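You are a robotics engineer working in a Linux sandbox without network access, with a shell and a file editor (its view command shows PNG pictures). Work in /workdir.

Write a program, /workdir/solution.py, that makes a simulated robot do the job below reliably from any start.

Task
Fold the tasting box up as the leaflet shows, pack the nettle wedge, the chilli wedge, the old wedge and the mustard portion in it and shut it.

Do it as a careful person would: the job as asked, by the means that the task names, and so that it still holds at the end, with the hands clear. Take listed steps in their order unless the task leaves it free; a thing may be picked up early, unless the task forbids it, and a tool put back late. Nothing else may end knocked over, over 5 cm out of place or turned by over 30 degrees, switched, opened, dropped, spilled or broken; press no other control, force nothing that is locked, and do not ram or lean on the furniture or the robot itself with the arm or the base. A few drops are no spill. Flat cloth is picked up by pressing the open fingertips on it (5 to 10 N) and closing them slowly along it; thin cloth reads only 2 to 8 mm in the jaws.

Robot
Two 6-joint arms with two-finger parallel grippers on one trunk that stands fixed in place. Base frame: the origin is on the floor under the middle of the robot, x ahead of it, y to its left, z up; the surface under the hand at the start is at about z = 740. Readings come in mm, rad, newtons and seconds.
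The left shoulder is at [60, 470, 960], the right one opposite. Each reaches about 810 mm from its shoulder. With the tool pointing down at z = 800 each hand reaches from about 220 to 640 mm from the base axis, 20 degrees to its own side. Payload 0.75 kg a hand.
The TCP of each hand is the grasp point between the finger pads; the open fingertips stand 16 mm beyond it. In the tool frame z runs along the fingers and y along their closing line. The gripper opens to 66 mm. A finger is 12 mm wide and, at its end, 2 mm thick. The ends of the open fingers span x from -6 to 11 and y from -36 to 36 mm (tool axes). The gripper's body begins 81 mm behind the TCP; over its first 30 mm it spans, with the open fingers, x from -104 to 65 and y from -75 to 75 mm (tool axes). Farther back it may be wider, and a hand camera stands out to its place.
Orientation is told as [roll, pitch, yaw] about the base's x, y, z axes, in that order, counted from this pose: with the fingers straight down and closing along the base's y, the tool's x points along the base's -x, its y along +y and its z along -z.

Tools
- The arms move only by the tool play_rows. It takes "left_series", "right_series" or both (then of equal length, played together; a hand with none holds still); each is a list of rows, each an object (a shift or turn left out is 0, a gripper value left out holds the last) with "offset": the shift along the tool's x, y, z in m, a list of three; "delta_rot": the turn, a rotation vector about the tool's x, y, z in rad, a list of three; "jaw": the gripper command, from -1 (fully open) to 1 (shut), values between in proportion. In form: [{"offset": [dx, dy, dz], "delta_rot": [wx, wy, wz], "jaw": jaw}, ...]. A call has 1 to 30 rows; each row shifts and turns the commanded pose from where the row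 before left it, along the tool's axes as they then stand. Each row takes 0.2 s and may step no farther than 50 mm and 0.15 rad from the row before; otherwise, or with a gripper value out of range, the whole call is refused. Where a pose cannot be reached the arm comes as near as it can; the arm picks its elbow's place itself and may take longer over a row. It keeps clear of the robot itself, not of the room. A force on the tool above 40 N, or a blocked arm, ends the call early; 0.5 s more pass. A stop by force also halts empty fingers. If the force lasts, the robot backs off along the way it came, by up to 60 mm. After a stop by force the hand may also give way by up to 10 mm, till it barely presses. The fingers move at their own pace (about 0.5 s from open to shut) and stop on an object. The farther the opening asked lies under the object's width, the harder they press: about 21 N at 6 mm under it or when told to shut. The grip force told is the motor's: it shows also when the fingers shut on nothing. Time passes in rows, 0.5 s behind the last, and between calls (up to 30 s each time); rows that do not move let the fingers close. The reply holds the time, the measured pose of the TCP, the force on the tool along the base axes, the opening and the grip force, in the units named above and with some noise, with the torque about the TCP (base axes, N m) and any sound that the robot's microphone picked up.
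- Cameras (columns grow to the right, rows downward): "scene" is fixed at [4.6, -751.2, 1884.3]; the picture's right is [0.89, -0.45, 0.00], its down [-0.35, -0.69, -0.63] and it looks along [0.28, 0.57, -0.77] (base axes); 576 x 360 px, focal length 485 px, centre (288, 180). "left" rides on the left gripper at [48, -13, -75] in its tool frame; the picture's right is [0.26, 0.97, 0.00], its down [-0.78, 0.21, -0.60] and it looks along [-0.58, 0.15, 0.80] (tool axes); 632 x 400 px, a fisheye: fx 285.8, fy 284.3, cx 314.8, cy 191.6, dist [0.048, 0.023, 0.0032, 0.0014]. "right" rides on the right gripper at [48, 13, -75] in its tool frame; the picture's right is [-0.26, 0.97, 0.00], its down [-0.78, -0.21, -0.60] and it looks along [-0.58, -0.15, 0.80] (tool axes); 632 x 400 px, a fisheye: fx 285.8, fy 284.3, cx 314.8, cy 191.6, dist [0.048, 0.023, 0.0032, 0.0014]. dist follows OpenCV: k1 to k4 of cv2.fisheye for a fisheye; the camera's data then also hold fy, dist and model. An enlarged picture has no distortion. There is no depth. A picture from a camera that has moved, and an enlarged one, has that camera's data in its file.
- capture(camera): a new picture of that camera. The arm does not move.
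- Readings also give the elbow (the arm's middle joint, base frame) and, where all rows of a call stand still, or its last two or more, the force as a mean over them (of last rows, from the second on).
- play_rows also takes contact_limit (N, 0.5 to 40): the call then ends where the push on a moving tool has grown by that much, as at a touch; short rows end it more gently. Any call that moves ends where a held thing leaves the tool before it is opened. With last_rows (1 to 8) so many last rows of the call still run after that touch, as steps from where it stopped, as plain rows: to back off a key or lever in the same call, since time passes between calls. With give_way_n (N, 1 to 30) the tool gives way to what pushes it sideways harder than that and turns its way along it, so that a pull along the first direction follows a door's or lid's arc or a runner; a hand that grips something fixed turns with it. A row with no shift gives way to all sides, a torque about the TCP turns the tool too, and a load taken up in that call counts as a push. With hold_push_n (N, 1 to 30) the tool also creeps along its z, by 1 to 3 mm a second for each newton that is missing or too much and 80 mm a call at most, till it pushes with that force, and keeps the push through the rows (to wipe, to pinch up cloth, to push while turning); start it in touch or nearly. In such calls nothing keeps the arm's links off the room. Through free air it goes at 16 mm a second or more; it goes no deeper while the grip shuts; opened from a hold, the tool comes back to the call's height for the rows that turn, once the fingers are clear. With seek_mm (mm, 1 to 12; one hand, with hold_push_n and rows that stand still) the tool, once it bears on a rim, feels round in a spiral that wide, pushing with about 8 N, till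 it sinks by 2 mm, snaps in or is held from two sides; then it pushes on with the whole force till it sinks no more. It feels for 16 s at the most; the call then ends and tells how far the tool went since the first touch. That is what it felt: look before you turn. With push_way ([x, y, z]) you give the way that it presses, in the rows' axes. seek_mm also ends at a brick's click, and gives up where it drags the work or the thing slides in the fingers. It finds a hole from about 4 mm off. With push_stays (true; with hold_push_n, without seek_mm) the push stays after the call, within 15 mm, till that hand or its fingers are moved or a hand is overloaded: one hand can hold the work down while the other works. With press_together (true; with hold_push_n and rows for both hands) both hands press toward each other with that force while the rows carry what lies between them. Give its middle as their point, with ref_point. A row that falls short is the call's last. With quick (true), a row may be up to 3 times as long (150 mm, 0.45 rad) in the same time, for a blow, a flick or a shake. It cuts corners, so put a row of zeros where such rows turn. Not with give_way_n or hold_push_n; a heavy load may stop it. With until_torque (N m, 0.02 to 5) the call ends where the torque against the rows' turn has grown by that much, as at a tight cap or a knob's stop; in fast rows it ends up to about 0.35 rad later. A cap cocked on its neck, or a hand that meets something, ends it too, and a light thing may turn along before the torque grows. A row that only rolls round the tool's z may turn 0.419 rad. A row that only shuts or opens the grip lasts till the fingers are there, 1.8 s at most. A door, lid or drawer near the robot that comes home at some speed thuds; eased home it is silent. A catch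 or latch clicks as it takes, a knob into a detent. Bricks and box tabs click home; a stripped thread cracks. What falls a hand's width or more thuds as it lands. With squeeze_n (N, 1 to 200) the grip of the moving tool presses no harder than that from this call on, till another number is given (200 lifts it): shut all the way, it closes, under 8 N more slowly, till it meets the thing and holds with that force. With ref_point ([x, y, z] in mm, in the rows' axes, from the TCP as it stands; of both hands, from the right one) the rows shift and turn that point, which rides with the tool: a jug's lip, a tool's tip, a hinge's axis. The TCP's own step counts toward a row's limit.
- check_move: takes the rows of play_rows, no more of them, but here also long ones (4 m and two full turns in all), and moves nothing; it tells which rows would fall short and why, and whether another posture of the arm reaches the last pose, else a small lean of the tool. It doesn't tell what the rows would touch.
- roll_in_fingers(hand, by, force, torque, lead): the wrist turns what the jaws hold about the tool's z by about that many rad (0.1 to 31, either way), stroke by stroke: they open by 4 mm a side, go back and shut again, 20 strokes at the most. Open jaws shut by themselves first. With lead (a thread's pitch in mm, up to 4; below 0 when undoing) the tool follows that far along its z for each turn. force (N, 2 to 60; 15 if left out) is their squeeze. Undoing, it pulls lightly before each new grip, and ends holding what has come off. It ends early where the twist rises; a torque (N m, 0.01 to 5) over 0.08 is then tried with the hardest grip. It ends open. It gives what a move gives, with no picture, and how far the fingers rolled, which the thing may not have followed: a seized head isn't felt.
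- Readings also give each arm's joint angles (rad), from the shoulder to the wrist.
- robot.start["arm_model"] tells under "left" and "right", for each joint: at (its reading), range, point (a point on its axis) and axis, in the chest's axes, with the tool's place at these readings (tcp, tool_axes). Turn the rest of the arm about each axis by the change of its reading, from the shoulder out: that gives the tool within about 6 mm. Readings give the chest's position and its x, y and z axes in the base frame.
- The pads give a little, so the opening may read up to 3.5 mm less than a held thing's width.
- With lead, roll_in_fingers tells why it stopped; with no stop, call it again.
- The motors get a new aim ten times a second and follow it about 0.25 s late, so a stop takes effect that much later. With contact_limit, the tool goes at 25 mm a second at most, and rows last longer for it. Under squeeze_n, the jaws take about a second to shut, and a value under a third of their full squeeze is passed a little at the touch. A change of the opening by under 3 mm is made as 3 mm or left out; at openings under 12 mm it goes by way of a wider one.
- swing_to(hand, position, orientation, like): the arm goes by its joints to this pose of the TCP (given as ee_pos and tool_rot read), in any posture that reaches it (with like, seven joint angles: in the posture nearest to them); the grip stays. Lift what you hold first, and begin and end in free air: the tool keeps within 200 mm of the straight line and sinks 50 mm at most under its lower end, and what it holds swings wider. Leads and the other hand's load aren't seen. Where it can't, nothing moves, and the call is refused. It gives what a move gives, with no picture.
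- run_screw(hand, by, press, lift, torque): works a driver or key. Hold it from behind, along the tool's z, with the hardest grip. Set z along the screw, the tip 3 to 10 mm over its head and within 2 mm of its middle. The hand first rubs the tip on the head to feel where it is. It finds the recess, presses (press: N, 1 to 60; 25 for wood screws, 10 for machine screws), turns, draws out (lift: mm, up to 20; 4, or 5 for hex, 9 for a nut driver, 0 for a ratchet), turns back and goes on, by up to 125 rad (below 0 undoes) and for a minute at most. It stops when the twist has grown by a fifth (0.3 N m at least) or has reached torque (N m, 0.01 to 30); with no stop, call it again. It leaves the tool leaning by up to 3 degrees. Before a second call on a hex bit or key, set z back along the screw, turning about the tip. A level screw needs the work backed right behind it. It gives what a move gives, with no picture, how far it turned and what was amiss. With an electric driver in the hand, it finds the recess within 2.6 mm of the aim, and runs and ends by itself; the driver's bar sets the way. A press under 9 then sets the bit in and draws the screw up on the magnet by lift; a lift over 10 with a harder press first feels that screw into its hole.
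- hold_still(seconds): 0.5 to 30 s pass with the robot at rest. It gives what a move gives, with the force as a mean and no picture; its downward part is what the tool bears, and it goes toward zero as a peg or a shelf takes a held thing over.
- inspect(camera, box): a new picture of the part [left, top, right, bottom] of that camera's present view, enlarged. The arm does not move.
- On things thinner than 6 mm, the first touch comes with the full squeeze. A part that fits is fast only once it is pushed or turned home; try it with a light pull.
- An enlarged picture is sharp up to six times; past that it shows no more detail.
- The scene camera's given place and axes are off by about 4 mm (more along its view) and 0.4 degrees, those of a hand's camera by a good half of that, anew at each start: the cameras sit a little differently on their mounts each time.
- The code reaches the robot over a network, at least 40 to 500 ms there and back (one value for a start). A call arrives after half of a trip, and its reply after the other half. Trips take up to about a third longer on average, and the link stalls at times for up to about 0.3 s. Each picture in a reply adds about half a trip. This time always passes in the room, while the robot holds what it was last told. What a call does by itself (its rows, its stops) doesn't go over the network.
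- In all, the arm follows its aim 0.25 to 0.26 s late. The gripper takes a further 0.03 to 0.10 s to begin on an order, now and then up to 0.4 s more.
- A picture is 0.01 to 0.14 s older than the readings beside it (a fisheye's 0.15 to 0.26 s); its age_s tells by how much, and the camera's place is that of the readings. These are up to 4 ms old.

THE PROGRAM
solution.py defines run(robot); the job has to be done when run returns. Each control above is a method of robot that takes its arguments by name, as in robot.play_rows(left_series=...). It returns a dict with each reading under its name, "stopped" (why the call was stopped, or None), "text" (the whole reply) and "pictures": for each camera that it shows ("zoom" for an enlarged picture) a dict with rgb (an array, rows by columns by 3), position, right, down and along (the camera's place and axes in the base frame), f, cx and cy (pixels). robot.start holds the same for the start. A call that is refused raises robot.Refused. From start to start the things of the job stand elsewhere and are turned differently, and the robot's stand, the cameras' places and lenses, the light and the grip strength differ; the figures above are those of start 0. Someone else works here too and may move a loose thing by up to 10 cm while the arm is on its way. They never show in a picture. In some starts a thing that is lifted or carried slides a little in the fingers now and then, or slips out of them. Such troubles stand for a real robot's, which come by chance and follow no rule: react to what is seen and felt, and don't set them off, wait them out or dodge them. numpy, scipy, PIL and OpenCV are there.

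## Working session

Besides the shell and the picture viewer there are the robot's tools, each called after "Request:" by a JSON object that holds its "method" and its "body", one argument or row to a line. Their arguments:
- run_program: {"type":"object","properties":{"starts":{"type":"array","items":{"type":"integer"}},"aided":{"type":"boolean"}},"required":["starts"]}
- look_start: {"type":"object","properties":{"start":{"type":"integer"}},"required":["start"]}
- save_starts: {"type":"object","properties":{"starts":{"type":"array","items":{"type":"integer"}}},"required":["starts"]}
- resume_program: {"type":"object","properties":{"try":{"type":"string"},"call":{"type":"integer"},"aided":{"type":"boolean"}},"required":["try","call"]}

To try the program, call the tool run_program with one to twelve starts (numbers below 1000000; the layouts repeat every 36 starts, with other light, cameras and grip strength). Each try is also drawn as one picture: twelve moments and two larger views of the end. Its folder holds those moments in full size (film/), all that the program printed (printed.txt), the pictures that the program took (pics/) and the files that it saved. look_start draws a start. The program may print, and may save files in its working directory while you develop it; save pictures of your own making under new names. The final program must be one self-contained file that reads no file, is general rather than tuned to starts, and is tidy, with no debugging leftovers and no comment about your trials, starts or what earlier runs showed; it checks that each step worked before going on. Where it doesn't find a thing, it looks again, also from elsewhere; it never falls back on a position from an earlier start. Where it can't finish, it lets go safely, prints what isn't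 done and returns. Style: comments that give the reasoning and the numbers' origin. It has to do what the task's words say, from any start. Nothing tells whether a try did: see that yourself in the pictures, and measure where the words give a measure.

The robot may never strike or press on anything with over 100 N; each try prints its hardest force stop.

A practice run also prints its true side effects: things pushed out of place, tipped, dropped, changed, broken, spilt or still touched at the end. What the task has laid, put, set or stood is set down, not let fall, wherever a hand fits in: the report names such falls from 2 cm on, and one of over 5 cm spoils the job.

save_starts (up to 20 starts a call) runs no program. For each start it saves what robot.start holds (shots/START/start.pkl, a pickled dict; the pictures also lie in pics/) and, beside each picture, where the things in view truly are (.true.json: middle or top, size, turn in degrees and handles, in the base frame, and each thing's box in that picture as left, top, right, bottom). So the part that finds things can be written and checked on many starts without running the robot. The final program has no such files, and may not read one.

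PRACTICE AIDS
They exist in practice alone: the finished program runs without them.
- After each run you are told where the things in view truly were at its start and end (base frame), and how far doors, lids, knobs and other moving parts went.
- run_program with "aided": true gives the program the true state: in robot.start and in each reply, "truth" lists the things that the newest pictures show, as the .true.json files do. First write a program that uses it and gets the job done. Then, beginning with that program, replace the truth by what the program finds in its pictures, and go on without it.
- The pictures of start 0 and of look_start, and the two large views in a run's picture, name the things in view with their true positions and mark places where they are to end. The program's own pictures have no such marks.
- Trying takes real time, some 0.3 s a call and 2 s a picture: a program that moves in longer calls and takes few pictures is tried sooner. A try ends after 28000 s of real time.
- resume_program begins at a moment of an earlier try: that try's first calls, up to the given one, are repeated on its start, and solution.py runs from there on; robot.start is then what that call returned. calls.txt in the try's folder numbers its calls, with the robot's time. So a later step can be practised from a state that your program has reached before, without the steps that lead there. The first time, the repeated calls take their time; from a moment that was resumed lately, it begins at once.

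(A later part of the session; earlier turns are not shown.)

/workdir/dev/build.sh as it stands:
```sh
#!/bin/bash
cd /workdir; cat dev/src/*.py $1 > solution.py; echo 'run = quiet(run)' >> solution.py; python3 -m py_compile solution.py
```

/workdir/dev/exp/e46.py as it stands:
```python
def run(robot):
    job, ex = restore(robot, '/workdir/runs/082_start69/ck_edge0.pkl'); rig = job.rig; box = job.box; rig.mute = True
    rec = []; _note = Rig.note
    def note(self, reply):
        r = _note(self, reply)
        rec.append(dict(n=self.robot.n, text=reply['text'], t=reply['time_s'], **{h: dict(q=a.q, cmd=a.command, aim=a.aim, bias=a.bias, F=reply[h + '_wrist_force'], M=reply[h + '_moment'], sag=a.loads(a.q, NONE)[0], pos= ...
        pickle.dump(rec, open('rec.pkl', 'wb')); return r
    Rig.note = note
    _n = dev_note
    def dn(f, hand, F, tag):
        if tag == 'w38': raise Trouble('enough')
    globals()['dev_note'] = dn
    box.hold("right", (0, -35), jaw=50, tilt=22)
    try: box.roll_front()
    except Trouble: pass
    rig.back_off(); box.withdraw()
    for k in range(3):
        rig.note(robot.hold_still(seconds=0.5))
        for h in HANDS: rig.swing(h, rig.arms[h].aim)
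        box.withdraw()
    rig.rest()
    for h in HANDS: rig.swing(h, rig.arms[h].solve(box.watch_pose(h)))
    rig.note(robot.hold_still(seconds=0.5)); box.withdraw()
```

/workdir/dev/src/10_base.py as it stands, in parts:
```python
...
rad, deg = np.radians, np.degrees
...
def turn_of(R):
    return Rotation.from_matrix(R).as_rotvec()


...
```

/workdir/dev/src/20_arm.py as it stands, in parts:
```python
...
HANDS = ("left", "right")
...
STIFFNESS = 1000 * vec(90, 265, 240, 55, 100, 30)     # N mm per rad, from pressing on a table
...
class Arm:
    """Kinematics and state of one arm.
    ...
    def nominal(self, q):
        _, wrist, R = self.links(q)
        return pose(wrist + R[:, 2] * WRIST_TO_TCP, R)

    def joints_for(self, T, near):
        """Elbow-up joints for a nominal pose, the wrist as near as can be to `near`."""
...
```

```bash
cd /workdir; cat dev/load.py; cat > dev/cmd2.py <<'E'
import sys; sys.path.insert(0,'dev')
from load import *
import pickle
rec = pickle.load(open(sys.argv[1], 'rb'))
start = pickle.load(open('shots/33/start.pkl','rb'))
arms = {h: Arm(h, start) for h in HANDS}
np.set_printoptions(precision=2, suppress=True, linewidth=200)
A={h:[] for h in HANDS}
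for r in rec:
    s=f"{r['n']} "
    for h in HANDS:
        a=r[h]; arm=arms[h]; q=a['q']; T=arm.nominal(q)
        J=np.array([np.r_[(arm.nominal(q+d)[:3,3]-T[:3,3])/1e-4, turn_of(arm.nominal(q+d)[:3,:3]@T[:3,:3].T)/1e-4] for d in np.eye(6)*1e-4])
        tau=J@np.r_[a['F'],1000*np.array(a['M'])]
        qc=arm.joints_for(a['cmd'],q)
        e=deg(qc-q-a['sag']); p=deg(-tau/STIFFNESS)
        A[h].append((e,p))
        s+=f" | {h[0]} e {e} d {e-p}"
    print(s)
for h in HANDS:
    e,p=np.array(A[h]).transpose(1,0,2)
    for j in range(6):
        k=np.polyfit(p[:,j],e[:,j],1); print(h,j,k,np.std(e[:,j]-np.polyval(k,p[:,j])), np.std(p[:,j]))
E
python3 dev/cmd2.py runs/084_start69/rec.pkl
```

```text
import glob, pickle, sys
for f in sorted(glob.glob('/workdir/dev/src/*.py')): exec(open(f).read())
class _R:
    start = {}; Refused = Exception
def load_ck(path):
    return restore(_R, path)
353  | l e [ 0.22 -0.63  0.41 -0.13 -0.21  0.38] d [ 0.1  -0.62  0.2  -0.31 -0.57  0.3 ] | r e [ 0.23  0.59  0.24 -0.05 -0.23  0.45] d [ 0.68  0.69  0.67 -0.11  0.57  0.21]
354  | l e [ 0.2  -0.61  0.41 -0.13 -0.22  0.37] d [ 0.2  -0.56  0.23 -0.24 -0.59  0.25] | r e [ 0.14  0.72  0.96  0.08 -0.58 -0.32] d [ 0.19  0.48  0.81  0.22 -0.62 -0.19]
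355  | l e [ 0.22 -0.56  0.34 -0.25 -0.14  0.43] d [ 0.32 -0.44  0.21 -0.24 -0.49  0.31] | r e [ 0.3   0.48  0.5  -0.21 -0.75  0.42] d [ 0.69  0.68  1.06 -0.3   0.13  0.35]
356  | l e [ 0.22 -0.55  0.36 -0.25 -0.16  0.43] d [ 0.12 -0.51  0.16 -0.39 -0.53  0.4 ] | r e [ 0.2   0.45  1.33  0.08 -0.59  0.08] d [-0.1   0.18  1.15  0.02 -0.7   0.04]
357  | l e [ 0.21 -0.54  0.35 -0.25 -0.18  0.42] d [ 0.21 -0.44  0.27 -0.3  -0.42  0.35] | r e [ 0.25  4.07  2.85 -1.45  0.65 -0.21] d [ 0.35  0.67  0.59 -0.05 -0.55  0.39]
358  | l e [ 0.26  0.57  0.87 -0.65 -0.43 -0.  ] d [ 0.13  0.45  0.67 -0.85 -0.46  0.17] | r e [ 0.25  4.06  2.85 -1.46  0.66 -0.2 ] d [-0.02  0.36  0.43 -0.13 -0.61  0.37]
359  | l e [-0.23  1.12 -0.31 -1.04  0.    1.3 ] d [-0.27  1.1  -0.02 -0.72  0.33  1.22] | r e [ 0.25  4.06  2.85 -1.46  0.66 -0.2 ] d [-0.12  0.35  0.49 -0.26 -0.48  0.22]
360  | l e [-0.73  0.63 -0.04 -0.68 -0.37  0.32] d [-0.75  0.69  0.46 -0.14  0.14  0.4 ] | r e [ 0.31  4.07  2.82 -1.54  0.6  -0.19] d [ 0.14  0.43  0.52 -0.22 -0.47  0.34]
361  | l e [-0.57  0.72 -0.12 -0.83 -0.21  0.68] d [-0.6   0.67  0.3  -0.43  0.3   0.67] | r e [ 0.32  4.06  2.85 -1.58  0.55 -0.05] d [-0.17  0.38  0.5  -0.42 -0.62  0.42]
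362  | l e [-0.71  1.26 -0.33  0.14  0.1  -0.52] d [-0.28  0.97 -0.07  0.34  0.69 -0.42] | r e [ 0.33  4.07  2.82 -1.59  0.57 -0.04] d [ 0.06  0.45  0.53 -0.33 -0.5   0.39]
363  | l e [-0.82  1.41 -0.16  0.44  0.32 -0.93] d [-0.39  1.03 -0.06  0.57  0.77 -0.88] | r e [ 0.33  4.07  2.82 -1.59  0.57 -0.04] d [ 0.38  0.53  0.57 -0.25 -0.5   0.47]
364  | l e [-0.5   1.29  0.02 -0.08  0.11 -0.34] d [-0.16  0.84  0.16  0.01  0.72 -0.29] | r e [ 0.33  4.07  2.82 -1.59  0.57 -0.04] d [-0.03  0.47  0.54 -0.38 -0.51  0.41]
365  | l e [-0.3   1.37  0.63 -0.41 -0.3   0.07] d [ 0.08  0.66  0.2  -0.26 -0.32  0.  ] | r e [ 0.33  4.07  2.82 -1.59  0.57 -0.04] d [ 0.35  0.44  0.52 -0.2  -0.49  0.47]
366  | l e [ 0.05  1.13  0.79 -0.23 -0.21  0.34] d [-0.29  0.66  0.51 -0.51 -0.23  0.15] | r e [ 0.33  4.07  2.82 -1.59  0.57 -0.04] d [ 0.27  0.38  0.49 -0.3  -0.51  0.43]
367  | l e [ 0.16  1.2   0.79 -0.14 -0.28  0.25] d [ 0.17  0.56  0.32 -0.19 -0.46  0.06] | r e [ 0.33  4.07  2.82 -1.59  0.57 -0.04] d [ 0.01  0.43  0.49 -0.34 -0.58  0.48]
368  | l e [0.21 1.07 0.62 0.08 0.07 0.22] d [-0.01  0.84  0.41 -0.12 -0.12  0.02] | r e [ 0.32  4.09  2.79 -1.59  0.58 -0.04] d [ 0.09  0.55  0.58 -0.36 -0.44  0.43]
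369  | l e [ 0.19 -0.98  0.81  0.14 -0.5  -0.21] d [ 0.04 -0.76  0.37 -0.01 -1.4  -0.53] | r e [ 0.32  4.09  2.79 -1.59  0.58 -0.04] d [ 0.04  0.45  0.5  -0.37 -0.53  0.46]
370  | l e [-0.09  0.87 -0.06 -0.38 -0.27  0.3 ] d [ 0.24  0.84  0.03 -0.31 -0.06  0.15] | r e [ 0.32  4.09  2.79 -1.59  0.58 -0.04] d [ 0.26  0.42  0.49 -0.25 -0.48  0.44]
371  | l e [-0.1  -1.01  0.32 -0.07 -0.36 -0.07] d [-0.29 -0.73  0.49 -0.2  -0.39 -0.15] | r e [ 0.32  4.09  2.79 -1.59  0.58 -0.04] d [ 0.2   0.35  0.4  -0.18 -0.57  0.59]
372  | l e [-0.12 -0.97  0.51 -0.06 -0.59 -0.1 ] d [ 0.04 -0.61  0.77 -0.03 -0.52 -0.24] | r e [ 0.06 -0.76 -0.1  -0.05 -0.2  -0.09] d [-0.09 -0.41 -0.13 -0.01 -0.59  0.09]
373  | l e [-0.15 -0.93  0.53  0.04 -0.56 -0.18] d [-0.16 -0.56  0.77 -0.04 -0.53 -0.28] | r e [-0.21 -0.95  1.03 -0.33 -0.27 -0.34] d [-0.23 -0.87  0.61 -0.1  -1.14 -0.2 ]
374  | l e [ 0.12 -0.57  0.8  -0.16 -0.19  0.38] d [ 0.21 -0.48  0.48 -0.22 -0.83  0.25] | r e [-0.22 -1.05  0.93 -0.24 -0.03 -0.38] d [-0.37 -1.02  0.48 -0.19 -0.96 -0.25]
374  | l e [ 0.11 -0.56  0.79 -0.16 -0.19  0.37] d [ 0.11 -0.55  0.43 -0.33 -0.82  0.2 ] | r e [-0.22 -1.07  1.01 -0.21 -0.29 -0.38] d [-0.19 -1.12  0.64 -0.01 -0.97 -0.27]
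375  | l e [ 0.07 -0.55  0.75 -0.14  0.25  0.32] d [ 0.12 -0.66  0.37 -0.2  -0.24  0.37] | r e [-0.22 -1.07  1.03 -0.21 -0.31 -0.39] d [-0.09 -1.09  0.73 -0.01 -0.88 -0.33]
376  | l e [-0.18  0.04  0.26 -0.04  0.2   0.01] d [-0.07 -0.02  0.02  0.   -0.12  0.04] | r e [-0.2  -1.02  0.77 -0.12  0.22 -0.38] d [-0.21 -1.03  0.38 -0.02 -0.48 -0.35]
377  | l e [-0.19  0.06  0.21 -0.03  0.23  0.01] d [-0.29  0.03 -0.06 -0.18 -0.14  0.02] | r e [ 0.07 -0.31  0.26 -0.03  0.17 -0.05] d [-0.11 -0.39 -0.15  0.01 -0.51 -0.09]
377  | l e [-0.18  0.07  0.18 -0.03  0.25  0.01] d [-0.11 -0.09 -0.24 -0.1  -0.23  0.03] | r e [ 0.06 -0.29  0.24 -0.03  0.18 -0.06] d [-0.08 -0.42 -0.26  0.1  -0.61  0.04]
378  | l e [-0.17  0.08  0.15 -0.03  0.28  0.01] d [-0.16  0.04 -0.06 -0.11 -0.01 -0.02] | r e [ 0.06 -0.26  0.19 -0.03  0.2  -0.06] d [ 0.1  -0.4  -0.25  0.17 -0.47  0.01]
379  | l e [-0.18  0.09  0.12 -0.03  0.29 -0.  ] d [ 0.12  0.02 -0.16  0.1  -0.04 -0.02] | r e [ 0.06 -0.26  0.19 -0.03  0.2  -0.06] d [-0.02 -0.33 -0.17  0.04 -0.42 -0.02]
380  | l e [-0.17  0.1   0.1  -0.03  0.3   0.01] d [ 0.14  0.04 -0.09  0.16  0.09  0.03] | r e [ 0.05 -0.25  0.17 -0.03  0.21 -0.07] d [-0.05 -0.27 -0.2   0.04 -0.48 -0.1 ]
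380  | l e [-0.18  0.13  0.08 -0.03  0.29  0.  ] d [-0.33  0.14 -0.08 -0.17  0.06  0.06] | r e [ 0.06 -0.23  0.16 -0.03  0.2  -0.06] d [ 0.1  -0.32 -0.2   0.09 -0.38 -0.08]
381  | l e [-0.17  0.14  0.04 -0.03  0.32  0.01] d [-0.13  0.07 -0.2  -0.12 -0.02  0.  ] | r e [ 0.05 -0.22  0.14 -0.03  0.21 -0.07] d [ 0.08 -0.22 -0.16  0.11 -0.34  0.  ]
382  | l e [-0.17  0.14  0.04 -0.03  0.32  0.01] d [-0.11  0.15 -0.09 -0.03  0.09  0.01] | r e [ 0.06 -0.2   0.12 -0.03  0.22 -0.06] d [ 0.23 -0.25 -0.18  0.18 -0.27 -0.05]
383  | l e [-0.19  0.1   0.11  0.04  0.2  -0.04] d [-0.3   0.03 -0.07 -0.07 -0.01  0.02] | r e [ 0.06 -0.2   0.12 -0.03  0.22 -0.06] d [ 0.1  -0.25 -0.22  0.07 -0.36 -0.09]
384  | l e [ 0.11 -0.4   0.32  0.22  0.16 -0.57] d [ 0.01 -0.46 -0.11  0.19 -0.39 -0.47] | r e [-0.75 -0.56  0.58  0.1   0.13  0.16] d [-0.7  -0.57  0.24  0.03 -0.43 -0.04]
385  | l e [ 20.25 -18.79  23.08  13.1    4.66 -73.49] d [ 20.14 -18.64  23.61  13.23   5.39 -73.63] | r e [-0.7  -0.57  0.6   0.12 -0.    0.09] d [-0.84 -0.6   0.2  -0.12 -0.6   0.06]
386  | l e [-0.2   0.42 -0.19 -0.19 -0.16  0.31] d [-0.15  0.35  0.03 -0.13  0.24  0.18] | r e [-32.31 -34.18  45.88 -10.6   -0.06  59.75] d [-32.4  -33.96  46.38 -10.75   0.65  59.89]
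386  | l e [-0.2   0.4  -0.14 -0.19 -0.19  0.32] d [-0.41  0.48  0.29 -0.25  0.42  0.16] | r e [ 0.09  0.72 -0.53  0.12  0.18 -0.61] d [ 0.21  0.88 -0.05  0.08  0.91 -0.6 ]
387  | l e [-0.19  0.39 -0.11 -0.19 -0.21  0.34] d [-0.3   0.51  0.33 -0.14  0.39  0.22] | r e [ 0.08  0.71 -0.49  0.12  0.16 -0.63] d [-0.09  0.9   0.05 -0.09  0.97 -0.48]
left 0 [2.67 0.48] 3.1910032875963372 0.18636435077588595
left 1 [ 4.27 -0.56] 2.919477358300859 0.23018784026227557
left 2 [-3.35  1.07] 3.4851251938945267 0.2938417021922374
left 3 [-0.84  0.19] 2.1077982257037213 0.16881493147093735
left 4 [-0.48  0.1 ] 0.7684844397376076 0.4117333824490733
left 5 [-13.29  -1.08] 11.56427639811853 0.10087391570941333
right 0 [-0.17 -0.72] 5.128201001327115 0.1916725267132733
right 1 [ 1.63 -1.73] 5.284851362495418 1.7708502199500655
right 2 [-0.4  2.9] 7.12884896581481 1.0800142357567275
right 3 [ 0.7  -0.53] 1.6823598886175706 0.6152271935179839
right 4 [ 0.42 -0.05] 0.2801276554108995 0.6095976607466113
right 5 [1.97 1.84] 9.45131698168032 0.24809811103795737
```

```bash
cd /workdir; dev/build.sh dev/exp/e46.py
```

```text
(no output)
```

Request:
{"method": "resume_program", "body": {
  "try": "082_start69",
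  "call": 352,
  "aided": true
}}

```text
start 69: the program ran to its end; ended at 749 s after 43 calls; force stops 0; side effects: none; picture: runs/085_start69/film.png
truly, at the start (base frame, mm): tasting box middle [382.0, 36.0, 741.0], turned 179.0 degrees; nettle wedge middle [610.0, 443.0, 752.0], turned -72.0 degrees; tasting box inside top [381.0, 34.0, 743.0], turned 179.0 degrees; chilli wedge middle [277.0, 322.0, 752.0], turned -84.0 degrees; old wedge middle [648.0, -295.0, 752.0], turned 108.0 degrees; mustard portion middle [619.0, -426.0, 752.0], turned 146.0 degrees; tasting box right front ear middle [267.0, 161.0, 741.0], turned to -0.0 degrees (shut 90.0, open 0.0); tasting box front wall middle [385.0, 159.0, 741.0], turned to -0.0 degrees (shut 90.0, open 0.0); tasting box wall top middle [385.0, 189.0, 741.0], turned to -0.0 degrees (shut 90.0, open 0.0); tasting box inner wall middle [386.0, 218.0, 741.0], turned to -0.0 degrees (shut 90.0, open 0.0); tasting box right back ear middle [261.0, -84.0, 741.0], turned to 0.0 degrees (shut 90.0, open 0.0); tasting box right side middle [263.0, 39.0, 741.0], turned to 0.0 degrees (shut 90.0, open 0.0); tasting box right lid wing middle [268.0, -206.0, 741.0], turned to 0.0 degrees (shut 90.0, open 0.0); tasting box back wall middle [378.0, -87.0, 741.0], turned to -0.0 degrees (shut 90.0, open 0.0); tasting box left front ear middle [503.0, 156.0, 741.0], turned to -0.0 degrees (shut 90.0, open 0.0); tasting box lid middle [376.0, -205.0, 741.0], turned to 0.0 degrees (shut 90.0, open 0.0)
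truly, at the end (base frame, mm): tasting box middle [396.0, 54.0, 742.0], turned -180.0 degrees; nettle wedge middle [610.0, 443.0, 752.0], turned -72.0 degrees; tasting box inside top [396.0, 52.0, 743.0], turned -180.0 degrees; chilli wedge middle [340.0, 389.0, 752.0], turned -1.0 degrees; old wedge middle [648.0, -295.0, 752.0], turned 108.0 degrees; mustard portion middle [619.0, -426.0, 752.0], turned 146.0 degrees; tasting box inner wall middle [395.0, 165.0, 809.0], turned to 23.0 degrees (shut 90.0, open 0.0); tasting box wall top middle [395.0, 183.0, 786.0], turned to 56.7 degrees (shut 90.0, open 0.0); tasting box front wall middle [395.0, 167.0, 762.0], turned to 51.1 degrees (shut 90.0, open 0.0); tasting box right front ear middle [333.0, 148.0, 768.0], turned to 87.4 degrees (shut 90.0, open 0.0); tasting box right back ear middle [334.0, -39.0, 768.0], turned to 91.4 degrees (shut 90.0, open 0.0); tasting box left front ear middle [458.0, 149.0, 768.0], turned to 87.2 degrees (shut 90.0, open 0.0); tasting box left back ear middle [458.0, -36.0, 768.0], turned to 95.7 degrees (shut 90.0, open 0.0); tasting box back wall middle [396.0, -69.0, 742.0], turned to 0.0 degrees (shut 90.0, open 0.0); tasting box lid middle [396.0, -187.0, 741.0], turned to -0.0 degrees (shut 90.0, open 0.0); tasting box right side middle [304.0, 54.0, 768.0], turned to 90.1 degrees (shut 90.0, open 0.0)
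truly, parts that move: tasting box right front ear turns from 90 (shut) to 0 (open) degrees: -0 at the start, -0 to 94 on the way, 87.4 at the end; tasting box front wall turns from 90 (shut) to 0 (open) degrees: -0 at the start, -0 to 90.5 on the way, 51.1 at the end; tasting box wall top turns from 90 (shut) to 0 (open) degrees: -0 at the start, -0 to 97.6 on the way, 56.7 at the end; tasting box inner wall turns from 90 (shut) to 0 (open) degrees: -0 at the start, -0 to 47.2 on the way, 23 at the end; tasting box right back ear turns from 90 (shut) to 0 (open) degrees: 0 at the start, 0 to 91.4 on the way, 91.4 at the end; tasting box right side turns from 90 (shut) to 0 (open) degrees: 0 at the start, 0 to 90.2 on the way, 90.1 at the end; tasting box right lid wing turns from 90 (shut) to 0 (open) degrees: 0 at the start, 0 to 0 on the way, 0 at the end; tasting box back wall turns from 90 (shut) to 0 (open) degrees: -0 at the start, -0 to -0 on the way, 0 at the end
```

```bash
cd /workdir; python3 dev/cmd2.py runs/085_start69/rec.pkl | sed -n '12,45p'; python3 - <<'E'
import pickle
rec=pickle.load(open('/workdir/runs/085_start69/rec.pkl','rb'))
for r in rec:
    if 365<=r['n']<=369: print(r['n'], [l for l in r['text'].split('\n') if 'truth' not in l and 'joint' not in l and 'chest' not in l and 'elbow' not in l])
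E
```

```text
364  | l e [-0.32  1.21  0.96 -0.14 -0.74 -0.13] d [-0.36  1.12  0.92 -0.23 -0.74 -0.13] | r e [ 0.22  3.95  2.95 -1.22  0.32 -0.42] d [ 0.25  3.59  2.76 -1.1   0.25 -0.39]
367  | l e [-0.52  1.24  0.8  -0.25 -0.09 -0.08] d [-0.27  0.66  0.21  0.06 -0.52  0.16] | r e [ 0.14  4.48  1.92 -1.02  1.14  0.12] d [-0.07  2.04  0.29 -0.12  0.21  0.27]
368  | l e [-0.12  1.69  0.94 -0.31 -0.55  0.4 ] d [ 0.01  1.26  0.78 -0.34 -0.36  0.2 ] | r e [ 0.17  4.42  2.07 -1.04  0.94  0.09] d [-0.21  2.19  0.68 -0.3   0.3   0.3 ]
369  | l e [ 0.12  2.07  0.75 -0.27 -0.37  0.35] d [ 0.08  1.61  0.57 -0.34 -0.19  0.34] | r e [ 0.17  4.45  2.01 -1.04  0.97  0.1 ] d [ 0.17  2.16  0.58 -0.18  0.32  0.27]
370  | l e [ 0.16  2.21  0.63 -0.31  0.1   0.35] d [-0.01  1.69  0.41 -0.47  0.23  0.23] | r e [ 0.18  4.42  2.06 -1.1   0.9   0.14] d [-0.06  1.99  0.54 -0.27  0.17  0.33]
371  | l e [ 0.14  2.17  0.71 -0.39  0.19  0.44] d [-0.17  1.81  0.45 -0.57  0.07  0.4 ] | r e [ 0.18  4.42  2.06 -1.1   0.9   0.14] d [ 0.21  1.99  0.55 -0.2   0.21  0.35]
372  | l e [0.11 2.02 0.95 0.04 0.3  0.29] d [ 0.1   1.63  0.64 -0.    0.12  0.18] | r e [ 0.18  4.42  2.06 -1.1   0.9   0.14] d [ 0.11  2.17  0.66 -0.24  0.24  0.41]
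373  | l e [ 0.22 -0.8  -0.12  0.04  0.3   0.33] d [-0.13  0.09  0.08 -0.17 -0.2   0.25] | r e [ 0.16  4.41  2.12 -0.96  0.79  0.01] d [0.25 1.9  0.58 0.01 0.1  0.22]
374  | l e [-0.25  0.94 -0.   -0.24  0.34 -0.03] d [-0.18  1.11  0.19 -0.27  0.52 -0.01] | r e [ 0.19  4.37  2.19 -1.06  0.65  0.12] d [ 0.01  1.89  0.67 -0.21 -0.05  0.4 ]
375  | l e [-0.16  0.27 -0.05 -0.1   0.26 -0.03] d [ 0.03  0.7   0.28 -0.03  0.41 -0.07] | r e [ 0.2   4.39  2.16 -1.07  0.67  0.13] d [ 0.19  1.9   0.66 -0.19  0.05  0.29]
376  | l e [-0.19  0.37 -0.06 -0.09  0.17 -0.07] d [-0.19  0.69  0.09 -0.11  0.08 -0.09] | r e [ 0.    0.6  -0.05 -0.11  0.34 -0.13] d [-0.29  0.78 -0.23 -0.18 -0.14 -0.05]
377  | l e [-0.19  0.46 -0.15 -0.09  0.33 -0.12] d [-0.12  0.72 -0.02 -0.06  0.28 -0.2 ] | r e [-0.29  0.88  0.1  -0.16  0.69  0.3 ] d [-0.54  0.87 -0.4  -0.1  -0.22  0.25]
378  | l e [ 0.17  0.6   0.23 -0.14  0.42  0.27] d [ 0.21  0.64 -0.15 -0.18 -0.3   0.23] | r e [-0.19  0.67  0.15 -0.14  0.34 -0.34] d [-0.26  0.8  -0.07 -0.05 -0.28 -0.14]
378  | l e [ 0.16  0.61  0.22 -0.14  0.42  0.25] d [-0.1   0.71 -0.02 -0.34 -0.1   0.21] | r e [-0.21  0.72  0.18 -0.01  0.23 -0.18] d [-0.01  0.69 -0.19  0.24 -0.46 -0.12]
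379  | l e [ 0.06 -0.06  0.14 -0.08  0.07  0.16] d [ 0.23 -0.02  0.55  0.18  0.66  0.24] | r e [-0.22  0.73  0.14 -0.01  0.26 -0.18] d [-0.09  0.76 -0.14  0.2  -0.36 -0.07]
380  | l e [-0.21  0.49 -0.26 -0.03 -0.14 -0.25] d [-0.17  0.54  0.2   0.16  0.56 -0.21] | r e [-0.16  0.01  0.27 -0.09  0.01 -0.13] d [-0.11  0.16  0.72 -0.17  0.67 -0.12]
381  | l e [-0.2   0.47 -0.22 -0.03 -0.17 -0.24] d [-0.18  0.52  0.22  0.2   0.49 -0.08] | r e [ 0.1   0.7  -0.21  0.   -0.05  0.19] d [0.17 0.76 0.15 0.02 0.57 0.24]
381  | l e [-0.2   0.45 -0.17 -0.04 -0.19 -0.24] d [-0.26  0.54  0.3   0.1   0.46 -0.12] | r e [ 0.1   0.68 -0.17  0.   -0.07  0.19] d [-0.21  0.74  0.25 -0.28  0.62  0.15]
382  | l e [-0.19  0.44 -0.14 -0.04 -0.21 -0.22] d [-0.32  0.48  0.16 -0.    0.23 -0.1 ] | r e [ 0.09  0.66 -0.14  0.   -0.07  0.18] d [ 0.04  0.65  0.2  -0.12  0.59  0.16]
383  | l e [-0.17  0.45 -0.13 -0.08 -0.18 -0.18] d [-0.25  0.49  0.24  0.03  0.37 -0.05] | r e [ 0.09  0.77 -0.34  0.01  0.17  0.17] d [ 0.18  0.82 -0.02 -0.01  0.71  0.11]
384  | l e [-0.17  0.43 -0.09 -0.08 -0.2  -0.17] d [-0.12  0.53  0.21  0.1   0.15 -0.07] | r e [ 0.09  0.75 -0.28  0.01  0.14  0.17] d [ 0.15  0.74  0.02 -0.    0.69  0.22]
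384  | l e [-0.15  0.42 -0.07 -0.08 -0.2  -0.16] d [-0.24  0.45  0.25  0.02  0.28 -0.04] | r e [ 0.08  0.73 -0.25  0.01  0.13  0.16] d [ 0.17  0.75  0.02 -0.05  0.63  0.07]
385  | l e [-0.15  0.4  -0.02 -0.08 -0.23 -0.15] d [-0.23  0.48  0.31  0.03  0.2  -0.02] | r e [ 0.08  0.73 -0.25  0.01  0.13  0.16] d [ 0.43  0.7  -0.04  0.17  0.56  0.15]
386  | l e [-0.15  0.4  -0.02 -0.08 -0.23 -0.15] d [-0.06  0.42  0.22  0.09  0.12 -0.01] | r e [ 0.07  0.71 -0.23  0.01  0.12  0.15] d [0.24 0.78 0.1  0.04 0.66 0.14]
387  | l e [-0.12  0.37  0.03 -0.09 -0.25 -0.11] d [-0.06  0.52  0.5   0.1   0.32 -0.03] | r e [ 0.08  0.7  -0.21  0.01  0.11  0.16] d [-0.23  0.72  0.04 -0.2   0.53  0.21]
388  | l e [ 0.32 -0.61  0.73 -0.01 -0.11 -0.3 ] d [ 0.4  -0.68  0.32  0.13 -0.66 -0.19] | r e [-0.11 -0.25  0.36 -0.06  0.04  0.6 ] d [ 0.07 -0.3  -0.06  0.   -0.53  0.44]
389  | l e [ 20.27 -18.95  23.31  13.14   4.44 -73.64] d [ 20.14 -18.82  23.78  13.25   5.07 -73.71] | r e [-0.15 -0.05  0.2   0.03  0.08  0.36] d [ 0.05 -0.08 -0.12  0.12 -0.34  0.2 ]
390  | l e [-0.23  0.41 -0.12 -0.05 -0.22  0.24] d [-0.28  0.4   0.18  0.05  0.3   0.19] | r e [-32.27 -34.04  45.85 -10.71  -0.15  59.81] d [-31.94 -33.92  46.35 -10.6    0.7   59.92]
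390  | l e [-0.22  0.38 -0.06 -0.05 -0.25  0.27] d [-0.39  0.41  0.29 -0.04  0.33  0.18] | r e [ 0.12  0.75 -0.44  0.02  0.13 -0.17] d [0.49 0.85 0.07 0.14 1.01 0.  ]
391  | l e [-0.21  0.36 -0.01 -0.06 -0.27  0.27] d [-0.16  0.48  0.34  0.1   0.16  0.2 ] | r e [ 0.12  0.72 -0.39  0.02  0.11 -0.17] d [ 0.34  0.82  0.05  0.08  0.87 -0.03]
left 0 [3.15 0.31] 3.1273919169243283 0.14810204754435788
left 1 [2.88 0.06] 3.0023748472206693 0.27384115770951856
left 2 [-1.35  0.62] 3.5626525204762722 0.29604940328801216
left 3 [-0.31  0.13] 2.0715040275204193 0.1712338591193053
367 ['time_s: 711.4', 'left_ee_pos: [403.9, 129.3, 772.8]', 'left_tool_rot: [0.012, -0.042, -0.016]', 'left_wrist_force: [3.7, -2.2, 4.1]', 'left_moment: [0.07, 0.06, -0.12]', 'left_gripper_width: 42.1', 'left_grasp_force: 1.9', 'right_ee_pos: [395.7, 16.8, 753.1]', 'right_tool_rot: [0.033, 0.324, -1.531]', 'right_wrist_force: [2.4, 2.6, 17.6]', 'right_moment: [0.31, 0.15, -0.03]', 'right_gripper_width: 49.7', 'right_grasp_force: 0.0']
368 ['time_s: 712.2', 'left_ee_pos: [403.9, 129.2, 772.4]', 'left_tool_rot: [0.011, -0.044, -0.016]', 'left_wrist_force: [-0.5, 0.8, 4.8]', 'left_moment: [0.1, 0.13, 0.11]', 'left_gripper_width: 42.1', 'left_grasp_force: 2.4', 'right_ee_pos: [395.8, 16.7, 753.1]', 'right_tool_rot: [0.031, 0.323, -1.532]', 'right_wrist_force: [1.3, 0.3, 16.9]', 'right_moment: [0.28, 0.12, -0.07]', 'right_gripper_width: 49.7', 'right_grasp_force: 0.1']
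369 ['time_s: 713.0', 'left_ee_pos: [404.5, 129.4, 770.8]', 'left_tool_rot: [0.005, -0.049, -0.017]', 'left_wrist_force: [-0.8, 0.6, 5.1]', 'left_moment: [0.05, 0.16, 0.01]', 'left_gripper_width: 42.1', 'left_grasp_force: 2.6', 'right_ee_pos: [395.7, 16.6, 753.1]', 'right_tool_rot: [0.031, 0.323, -1.532]', 'right_wrist_force: [0.7, 1.2, 17.3]', 'right_moment: [0.23, 0.12, -0.05]', 'right_gripper_width: 49.7', 'right_grasp_force: 0.1']
```

```bash
cd /workdir; for s in 37 38 39 57; do echo "== $s"; awk '/CHECKPOINT back/{f=1} f{print}' runs/082_start$s/log.txt | cut -c1-150 | head -52; done
```

```text
== 37
CHECKPOINT back call 820
  tuck: in(44.2,30.7) out(44.2,30.7) g22 F[ 3.1  3.6 -3.3] nBE=90
  tuck: in(-46.8,30.1) out(-46.8,30.1) g22 F[ 2.9  3.3 -3.3] nBE=97
  lifted: in(225.3,84.3) out(227.3,84.2) g14 F[1.5 1.2 2.2] LID=8 FL=70
  lifted: in(203.2,132.8) out(205.2,133.0) g14 F[-1.   4.5 -3.2] LID=12 FL=65
  lifted: in(171.0,173.2) out(173.0,173.7) g14 F[-1.8  4.4 -2.4] LID=14 FL=61
  lifted: in(131.6,205.3) out(133.8,206.3) g14 F[-2.8  3.5 -1. ] LID=15 FL=58
  lifted: in(83.3,228.3) out(85.4,229.5) g14 F[-2.1  2.6 -0.2] LID=25 FL=51
  lifted: in(32.2,239.6) out(34.1,241.1) g14 F[-2.2  2.2  1.2] LID=34 FL=44
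  back: in(169.2,173.5) out(171.1,174.0) g14 F[-1.8  3.  -3.2] LID=19 FL=59
  let go: in(137.5,226.1) out(176.5,235.6) g0 F[-1.5  2.9 -1.8] LID=14 FL=59
SEE 848 [392.    7.4   0.2] n380 fS=91(90) fBE=98(94) nS=88(89) nBE=83(91) FW=91(90) fW=95(93) nW=94(92) FL=68(59) BW=22(20) LID=12(14) box [393.0, 8.
CHECKPOINT raised call 848
  lid 55 L [101.1  46.6] [-3.7 -2.9] R [  3.2 127.8] [ 3.  -2.2] box [393.0, 11.0] 0 BW=90 LID=53 FL=60
  61/80 L [ 86.9 120.7] [-2.4 -3.2] R [ 12.9 116.1] [ 0.4 -1. ] box [393.0, 11.0] 0 BW=90? LID=62 FL=75
  67/93 L [85.4 95. ] [-0.4  0.1] R [ 17.2 103.2] [ 1.8 -1.2] box [393.0, 11.0] 0 BW=90? LID=73 FL=87
  71/104 L [80.6 83.1] [-2.5 -2.1] R [20.7 95.7] [ 0.4 -0.9] box [393.0, 7.0] 0 BW=90? LID=76 FL=92
  74/110 L [77.5 74. ] [-3.1 -2.4] R [20.9 88.8] [ 2.7 -1.7] box [393.0, 3.0] 0 BW=90? LID=79 FL=94
  78/110 L [79.3 66.8] [-2.5 -1.3] R [23.3 81.9] [ 3.3 -3. ] box [393.0, 1.0] 0 BW=90? LID=82 FL=92
  83/106 L [83.2 63.6] [-3.5 -2.5] R [25.4 70.5] [ 2.5 -2.3] box [393.0, 1.0] 0 BW=90? LID=87 FL=91
  press 85 2 L [147.6 114.7] [-3.7 -2. ] R [26.9 69. ] [ 3.4 -4.4] box [393.0, 1.0] 0 BW=90? LID=87 FL=91
  press 87 3 L [147.7 114.7] [-3.8 -2.1] R [27.3 64.4] [ 2.8 -4.9] box [393.0, 1.0] 0 BW=90? LID=89 FL=90
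  press 88 3 L [147.8 114.8] [-4.2 -2.4] R [27.5 62.7] [ 3.3 -5.4] box [393.0, 1.0] 0 BW=90? LID=90 FL=89
  press 89 3 L [147.9 114.8] [-4.3 -2.5] R [27.8 60.6] [ 3.  -5.4] box [393.0, 1.0] 0 BW=90? LID=91 FL=89
  press 90 3 L [147.7 115.1] [-4.4 -2.9] R [25.9 54.4] [ 3.4 -3.6] box [393.0, 1.0] 0 BW=90? LID=93 FL=87
  held L [148.4 115.7] [-6.2 -4.6] R [24.5 52.6] [ 1.4 -1.9] box [393.0, 1.0] 0 BW=90? LID=94 FL=86
SEE 878 [391.9  -0.5   0.7] n461 fS=92(90) fBE=98(90) nS=89(90) nBE=83(90) FW=89(90) fW=93(92) nW=94(88) FL=72(86) BW=88(88) LID=89(94) box [393.0, 1.
CHECKPOINT shut call 878
The box is folded, packed and shut.
END None 880 box [393.0, 1.0, 741.0] 1 t0 nS=90 fS=90? nFE=90? fFE=90? nBE=90 fBE=90 FW=90 WT=86 IW=94 BW=88 LID=94 nW=88 fW=92? FL=86
== 38
CHECKPOINT back call 790
  tuck: in(44.6,28.0) out(44.6,28.0) g26 F[-1.  -1.4  2.4] nBE=93 fBE=101 FW=90
  tuck: in(-43.9,28.2) out(-43.9,28.2) g25 F[-0.6 -0.1  1.8] nBE=101 fBE=94 FW=90
  lifted: in(225.5,80.6) out(227.6,80.7) g14 F[ 1.9 -2.7  6.1] LID=8 FL=75
  lifted: in(205.1,124.7) out(207.3,125.2) g14 F[ 0.5 -0.8  4.1] LID=13 FL=71
  lifted: in(177.8,161.9) out(179.9,162.6) g14 F[-1.1 -0.5  5.2] LID=14 FL=68
  lifted: in(140.6,195.8) out(142.6,196.8) g14 F[-1.5 -0.3  2.8] LID=15 FL=63
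  lifted: in(97.1,221.2) out(98.9,222.5) g14 F[-2.   0.8  0.8] LID=16 FL=59
  lifted: in(48.7,235.8) out(50.4,237.4) g14 F[-0.7 -0.   0.9] LID=24 FL=53
  back: in(175.1,165.0) out(177.2,165.7) g14 F[-0.7 -2.6  1.7] LID=14 FL=66
  let go: in(135.3,212.4) out(173.4,225.5) g0 F[ 2.  -0.8  2. ] LID=8 FL=66
SEE 818 [392.5   7.2   1.4] n406 fS=91(90) fBE=99(94) nS=89(89) nBE=98(93) FW=92(90) fW=95(94) nW=93(92) FL=73(66) BW=21(-0) LID=8(8) box [388.0, 10.0
CHECKPOINT raised call 818
  lid 55 L [99.5 45.5] [0.8 1.2] R [  3.8 124.9] [-1.4  1.5] box [388.0, 10.0] 0 BW=88? LID=55 FL=66
  61/80 L [ 85.1 121. ] [ 0.4 -1.7] R [ 13.3 114. ] [-2.3  1.5] box [388.0, 10.0] 0 BW=91? LID=63 FL=71
  67/93 L [84.  96.7] [ 0.6 -0.5] R [ 19.3 102.2] [-4.1  2.5] box [388.0, 10.0] 0 BW=91? LID=73 FL=85
  71/104 L [79.7 82.2] [-0.9 -0.7] R [21.5 94.4] [-2.5  1.5] box [388.0, 4.0] 0 BW=91? LID=77 FL=89
  74/110 L [77.  72.2] [-0.8  0.2] R [22.7 87.7] [-1.9  1.4] box [388.0, 1.0] 0 BW=91? LID=80 FL=92
  78/110 L [77.5 66.9] [-0.4 -0.3] R [24.5 80.9] [-0.2 -0.5] box [388.0, 0.0] 0 BW=91? LID=83 FL=92
  83/106 L [82.1 62.9] [-0.8 -0.3] R [27.  69.5] [-1.6  0.6] box [388.0, 0.0] 0 BW=91? LID=87 FL=91
  press 85 2 L [143.6 114.1] [-0.2 -0.3] R [27.8 64.8] [-2.9  1.5] box [388.0, 0.0] 0 BW=91? LID=89 FL=90
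  press 87 3 L [143.7 114.2] [-0.6 -0.7] R [27.8 60.3] [-2.  0.] box [388.0, 0.0] 0 BW=91? LID=91 FL=88
  press 88 3 L [143.8 114.2] [-0.7 -0.8] R [28.  58.3] [-2.1  0.1] box [388.0, 0.0] 0 BW=91? LID=92 FL=88
  held L [144.6 114.8] [-2.8 -2.6] R [28.3 54.6] [-4.2  2.3] box [388.0, 0.0] 0 BW=91? LID=93 FL=87
SEE 844 [395.9  -4.    1.8] n470 fS=95(90) fBE=99(90) nS=89(89) nBE=98(90) FW=90(90) fW=97(93) nW=93(92) FL=72(87) BW=91(88) LID=89(93) box [388.0, 0.
CHECKPOINT shut call 844
The box is folded, packed and shut.
END None 846 box [388.0, 0.0, 741.0] 2 t0 nS=89 fS=90? nFE=90 fFE=90? nBE=90? fBE=90 FW=90 WT=88 IW=91 BW=88 LID=93 nW=92 fW=93? FL=87
== 39
CHECKPOINT back call 785
  tuck: in(42.6,29.6) out(42.6,29.6) g18 F[ 2.   1.4 -1.2] nBE=90 fBE=102
  tuck: in(-46.8,31.1) out(-46.8,31.1) g18 F[ 3.1  4.  -4.6] nBE=103
  lifted: in(226.1,85.0) out(228.5,85.0) g12 F[0.4 0.8 1.3] LID=9 FL=70
  lifted: in(204.0,130.4) out(206.4,130.6) g12 F[-0.6  1.8  1.5] LID=13 FL=66
  lifted: in(171.2,172.4) out(173.5,173.0) g12 F[-1.7  3.3 -1. ] LID=15 FL=61
  lifted: in(132.2,204.9) out(134.4,205.9) g12 F[-3.2  3.5 -0.7] LID=15 FL=57
  lifted: in(84.3,228.3) out(86.4,229.6) g12 F[-2.9  2.8 -0.3] LID=19 FL=52
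  lifted: in(33.2,240.2) out(35.1,241.7) g12 F[-3.6  3.2  0.6] LID=26 FL=46
  back: in(171.5,171.7) out(173.8,172.3) g12 F[-2.5  1.3 -0.6] LID=16 FL=61
  let go: in(137.0,221.2) out(176.0,231.0) g0 F[0.5 0.7 2. ] LID=10 FL=62
SEE 813 [393.3   6.5   1.1] n404 fS=91(90) fBE=98(95) nS=90(89) nBE=95(91) FW=90(90) fW=93(92) nW=94(93) FL=63(62) BW=23(-0) LID=10(10) box [393.0, 5.
CHECKPOINT raised call 813
  lid 55 L [97.9 43.5] [5.9 6.4] R [  3.8 128. ] [ 4.1 -3. ] box [393.0, 3.0] 0 BW=90? LID=54 FL=62
  61/80 L [ 86.  120.3] [ 0.8 -0.8] R [ 12.7 116.2] [ 3.1 -2.6] box [393.0, 3.0] 0 BW=90? LID=62 FL=71
  67/93 L [84.9 95.8] [0.6 0.4] R [ 19.4 104.8] [ 1.9 -2.3] box [393.0, 3.0] 0 BW=90? LID=71 FL=84
  71/104 L [79.6 81.1] [1.7 1.9] R [21.3 96.4] [ 2.6 -2.5] box [393.0, 0.0] 0 BW=90? LID=76 FL=91
  74/110 L [75.8 71.3] [5.  4.8] R [23.5 90.6] [ 2.2 -2.6] box [393.0, -2.0] 0 BW=90? LID=79 FL=98
  78/110 L [77.7 67.2] [2.  1.6] R [25.7 82.9] [ 2.6 -3.3] box [393.0, -3.0] 0 BW=90? LID=82 FL=92
  83/106 L [81.1 62.9] [2.4 2. ] R [27.8 72.5] [ 2.8 -3.7] box [393.0, -3.0] 0 BW=90? LID=86 FL=91
  press 85 2 L [141.2 114.1] [4.3 2.7] R [28.8 68.1] [ 2.  -3.3] box [393.0, -3.0] 0 BW=90? LID=88 FL=90
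  press 87 3 L [141.3 114.1] [4.  2.6] R [28.3 62.7] [ 2.5 -4.1] box [393.0, -3.0] 0 BW=90? LID=90 FL=89
  press 88 3 L [141.4 114.3] [3.6 2.2] R [27.2 60. ] [ 4.8 -5.2] box [393.0, -3.0] 0 BW=90? LID=91 FL=88
  press 89 3 L [141.5 114.3] [3.4 2.1] R [27.7 57.5] [ 3.8 -4.5] box [393.0, -3.0] 0 BW=90? LID=92 FL=88
  held L [142.9 114.3] [1.1 0.6] R [27.4 55.8] [ 3.4 -3.5] box [393.0, -3.0] 0 BW=90? LID=93 FL=87
SEE 841 [396.2  -2.6   1.3] n465 fS=95(90) fBE=98(90) nS=88(89) nBE=95(90) FW=89(90) fW=100(92) nW=94(93) FL=71(87) BW=89(88) LID=91(93) box [393.0, -
CHECKPOINT shut call 841
The box is folded, packed and shut.
END None 843 box [393.0, -3.0, 741.0] 1 t0 nS=89 fS=90? nFE=90? fFE=90? nBE=90 fBE=90 FW=90 WT=90 IW=90 BW=88 LID=93 nW=93 fW=92? FL=87
== 57
CHECKPOINT back call 843
  tuck: in(47.9,26.7) out(47.9,26.7) g26 F[-2.8 -1.4  4.1] 
  tuck: in(-42.4,27.0) out(-42.4,27.0) g25 F[-3.6 -3.7  6.5] nBE=100
  lifted: in(226.5,85.1) out(228.9,84.8) g13 F[ 1.5 -1.4  5.4] LID=8 FL=66
  lifted: in(203.5,133.5) out(205.9,133.7) g13 F[-0.3  0.3  2. ] LID=12 FL=61
  lifted: in(170.7,173.2) out(173.1,173.7) g13 F[-0.7 -1.5  4.4] LID=13 FL=57
  lifted: in(127.9,207.3) out(130.2,208.1) g13 F[-1.  -1.2  2.5] LID=14 FL=53
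  lifted: in(78.5,230.9) out(80.6,232.1) g14 F[-0.4 -1.7  1.3] LID=18 FL=48
  lifted: in(23.6,243.9) out(25.5,245.3) g13 F[ 2.2 -2.9 -0.4] LID=18 FL=42
  back: in(167.9,176.1) out(170.2,176.6) g14 F[-0.8 -1.7  0.2] LID=9 FL=57
  let go: in(135.1,228.1) out(174.6,237.0) g0 F[ 2.7 -4.   2.4] LID=5 FL=62
SEE 871 [392.    4.8   0.2] n396 fS=90(90) fBE=98(95) nS=91(89) nBE=94(91) FW=90(90) fW=95(94) nW=95(94) FL=62(62) BW=28(27) LID=4(5) box [386.0, 7.0,
CHECKPOINT raised call 871
  lid 55 L [98.8 43.1] [4. 5.] R [  2.9 123.7] [-5.2  4.5] box [386.0, 7.0] 0 LID=56 BW=90 FL=62
  61/80 L [ 85.9 119.7] [2.3 0.4] R [ 10.6 111.3] [-5.9  5.3] box [386.0, 7.0] 0 LID=63 BW=90? FL=71
  67/93 L [84.1 96.4] [2.2 0.8] R [ 15.6 100.4] [-4.3  4.1] box [386.0, 7.0] 0 LID=72 BW=90? FL=85
  71/104 L [79.2 82.9] [1.6 0.6] R [18.5 92.2] [-4.2  4. ] box [386.0, 2.0] 0 LID=78 BW=90? FL=86
  74/110 L [77.4 72.3] [0.8 1.4] R [21.4 88.6] [-4.3  2.7] box [386.0, -1.0] 0 LID=80 BW=90? FL=90
  78/110 L [81.  67.2] [-0.   0.8] R [26.3 89. ] [-2.  -3.3] box [386.0, 0.0] 0 LID=76 BW=90? FL=94
  83/106 L [85.8 61.7] [-0.  2.] R [30.4 89. ] [  0.9 -10.2] box [390.0, 4.0] 0 LID=76 BW=90? FL=95
  press 85 2 L [149.4 113. ] [-0.1  0.1] R [32.7 89. ] [  0.5 -12.1] box [391.0, 7.0] 0 LID=76 BW=90? FL=94
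  press 87 3 L [149.5 113. ] [-0.4 -0. ] R [34.8 89. ] [  0.9 -15.3] box [392.0, 9.0] 0 LID=76 BW=90? FL=94
  press 88 3 L [149.4 112.8] [-0.1  0.3] R [34.8 88.9] [  3.  -17.6] box [392.0, 9.0] 0 LID=76 BW=90? FL=94
  press 89 3 L [149.4 112.8] [-0.2  0.2] R [35.2 88.9] [  4.4 -19.4] box [392.0, 9.0] 0 LID=76 BW=90? FL=94
  press 90 3 L [149.5 112.9] [-0.5 -0.1] R [36.  88.7] [  4.4 -20.3] box [393.0, 10.0] 0 LID=76 BW=90? FL=94
  press 90 4 L [149.5 112.9] [-0.6 -0.2] R [36.  88.7] [  4.4 -21.3] box [393.0, 10.0] 0 LID=76 BW=90? FL=94
  press 90 6 L [149.6 112.9] [-0.8 -0.3] R [36.1 88.6] [  4.3 -23.1] box [393.0, 10.0] 0 LID=76 BW=90? FL=94
  press 90 8 L [149.6 113. ] [-0.9 -0.5] R [36.  88.6] [  4.5 -25.2] box [393.0, 10.0] 0 LID=76 BW=90? FL=94
  press 90 11 L [149.7 113. ] [-1.2 -0.6] R [36.  88.5] [  4.7 -28.1] box [393.0, 10.0] 0 LID=76 BW=90? FL=94
  held L [150.  113.8] [-2.8 -2.4] R [38.4 96.2] [-5.3 -2.6] box [393.0, 10.0] 0 LID=74 BW=90? FL=74
SEE 905 [394.6  10.3   0.9] n331 fS=90(90) fBE=89(95) nS=92(90) nBE=92(90) FW=104(90) fW=95(94) nW=95(93) FL=71(74) BW=35(38) LID=44(41) box [389.0, 1
  lid 55 L [97.4 45.6] [6.9 5.5] R [  4.6 122.9] [-5.9  4.9] box [389.0, 11.0] 0 LID=58 BW=89 FL=74
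  61/80 L [ 85.4 119.3] [2.2 0.5] R [ 11.3 112.3] [-6.1  4.8] box [389.0, 11.0] 0 LID=66 BW=89? FL=74
  67/93 L [82.5 97.4] [ 2.4 -0.1] R [ 16.6 100.3] [-4.4  3.9] box [389.0, 11.0] 0 LID=76 BW=89? FL=76
  71/104 L [78.8 82.9] [-0.4 -0.9] R [19.6 92.7] [-2.9  2.8] box [388.0, 5.0] 0 LID=79 BW=89? FL=81
  74/110 L [76.6 73.1] [0.8 0.7] R [20.6 89.4] [-0.1 -0.2] box [388.0, 1.0] 0 LID=80 BW=89? FL=83
  78/110 L [80.4 67.4] [1.6 1.8] R [25.7 90.3] [ 1.9 -6.1] box [389.0, 2.0] 0 LID=75 BW=89? FL=88
  83/106 L [85.5 63.7] [-1.8 -0.5] R [30.  90.2] [  3.2 -11.9] box [393.0, 6.0] 0 LID=75 BW=89? FL=89
  press 85 2 L [145.4 115.5] [ 1.3 -0.3] R [33.5 90.2] [ -0.  -12.3] box [395.0, 10.0] 0 LID=75 BW=89? FL=88
  press 87 3 L [145.6 115.6] [ 1.  -0.6] R [35.4 90.2] [  0.3 -15.4] box [396.0, 12.0] 0 LID=76 BW=89? FL=87
  press 88 3 L [145.8 115.6] [ 0.6 -0.8] R [35.5 90.1] [  2.2 -17.5] box [396.0, 12.0] 0 LID=76 BW=89? FL=87
  press 89 3 L [145.5 115.5] [ 1.  -0.5] R [36.5 90.1] [  2.5 -18.7] box [397.0, 13.0] 0 LID=76 BW=89? FL=86
  press 90 3 L [145.6 115.5] [ 0.8 -0.7] R [37. 90.] [  3.5 -20.2] box [397.0, 13.0] 0 LID=76 BW=89? FL=86
  press 90 4 L [145.7 115.5] [ 0.5 -0.9] R [37.  90.1] [  3.6 -21.2] box [397.0, 13.0] 0 LID=76 BW=89? FL=85
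  press 90 6 L [145.8 115.6] [ 0.3 -1.1] R [37.  89.9] [  3.6 -23.1] box [397.0, 13.0] 0 LID=76 BW=89? FL=84
  press 90 8 L [145.9 115.6] [ 0.  -1.3] R [36.7 89.7] [  3.9 -25.1] box [397.0, 13.0] 0 LID=76 BW=89? FL=84
  press 90 11 L [146.  115.6] [-0.2 -1.4] R [27.1 58.6] [-3.6 -9. ] box [394.0, 8.0] 0 LID=90 BW=89? FL=-3
  held L [146.6 116.4] [-1.9 -3.1] R [27.7 61.9] [-1.6 -2.5] box [395.0, 8.0] 0 LID=89 BW=89? FL=21
SEE 939 [400.4  -2.8   1.3] n345 fS=90(90) fBE=89(90) nS=92(90) nBE=91(89) FW=104(90) fW=95(94) nW=96(93) FL=16(22) BW=52(53) LID=58(56) box [395.0, 0
  lid 55 L [96.3 45.8] [7.3 5.3] R [  5.3 122.1] [-5.8  5.3] box [395.0, -3.0] 0 LID=65 BW=53? FL=22
  61/80 L [ 85.2 121.7] [ 0.6 -2. ] R [ 11.8 112. ] [-4.1  3.9] box [395.0, -3.0] 0 LID=73 BW=84? FL=29
  67/93 L [82.  97.7] [ 2.3 -0.4] R [ 17.5 100.3] [-5.1  4.4] box [395.0, -4.0] 0 LID=80 BW=84? FL=30
```

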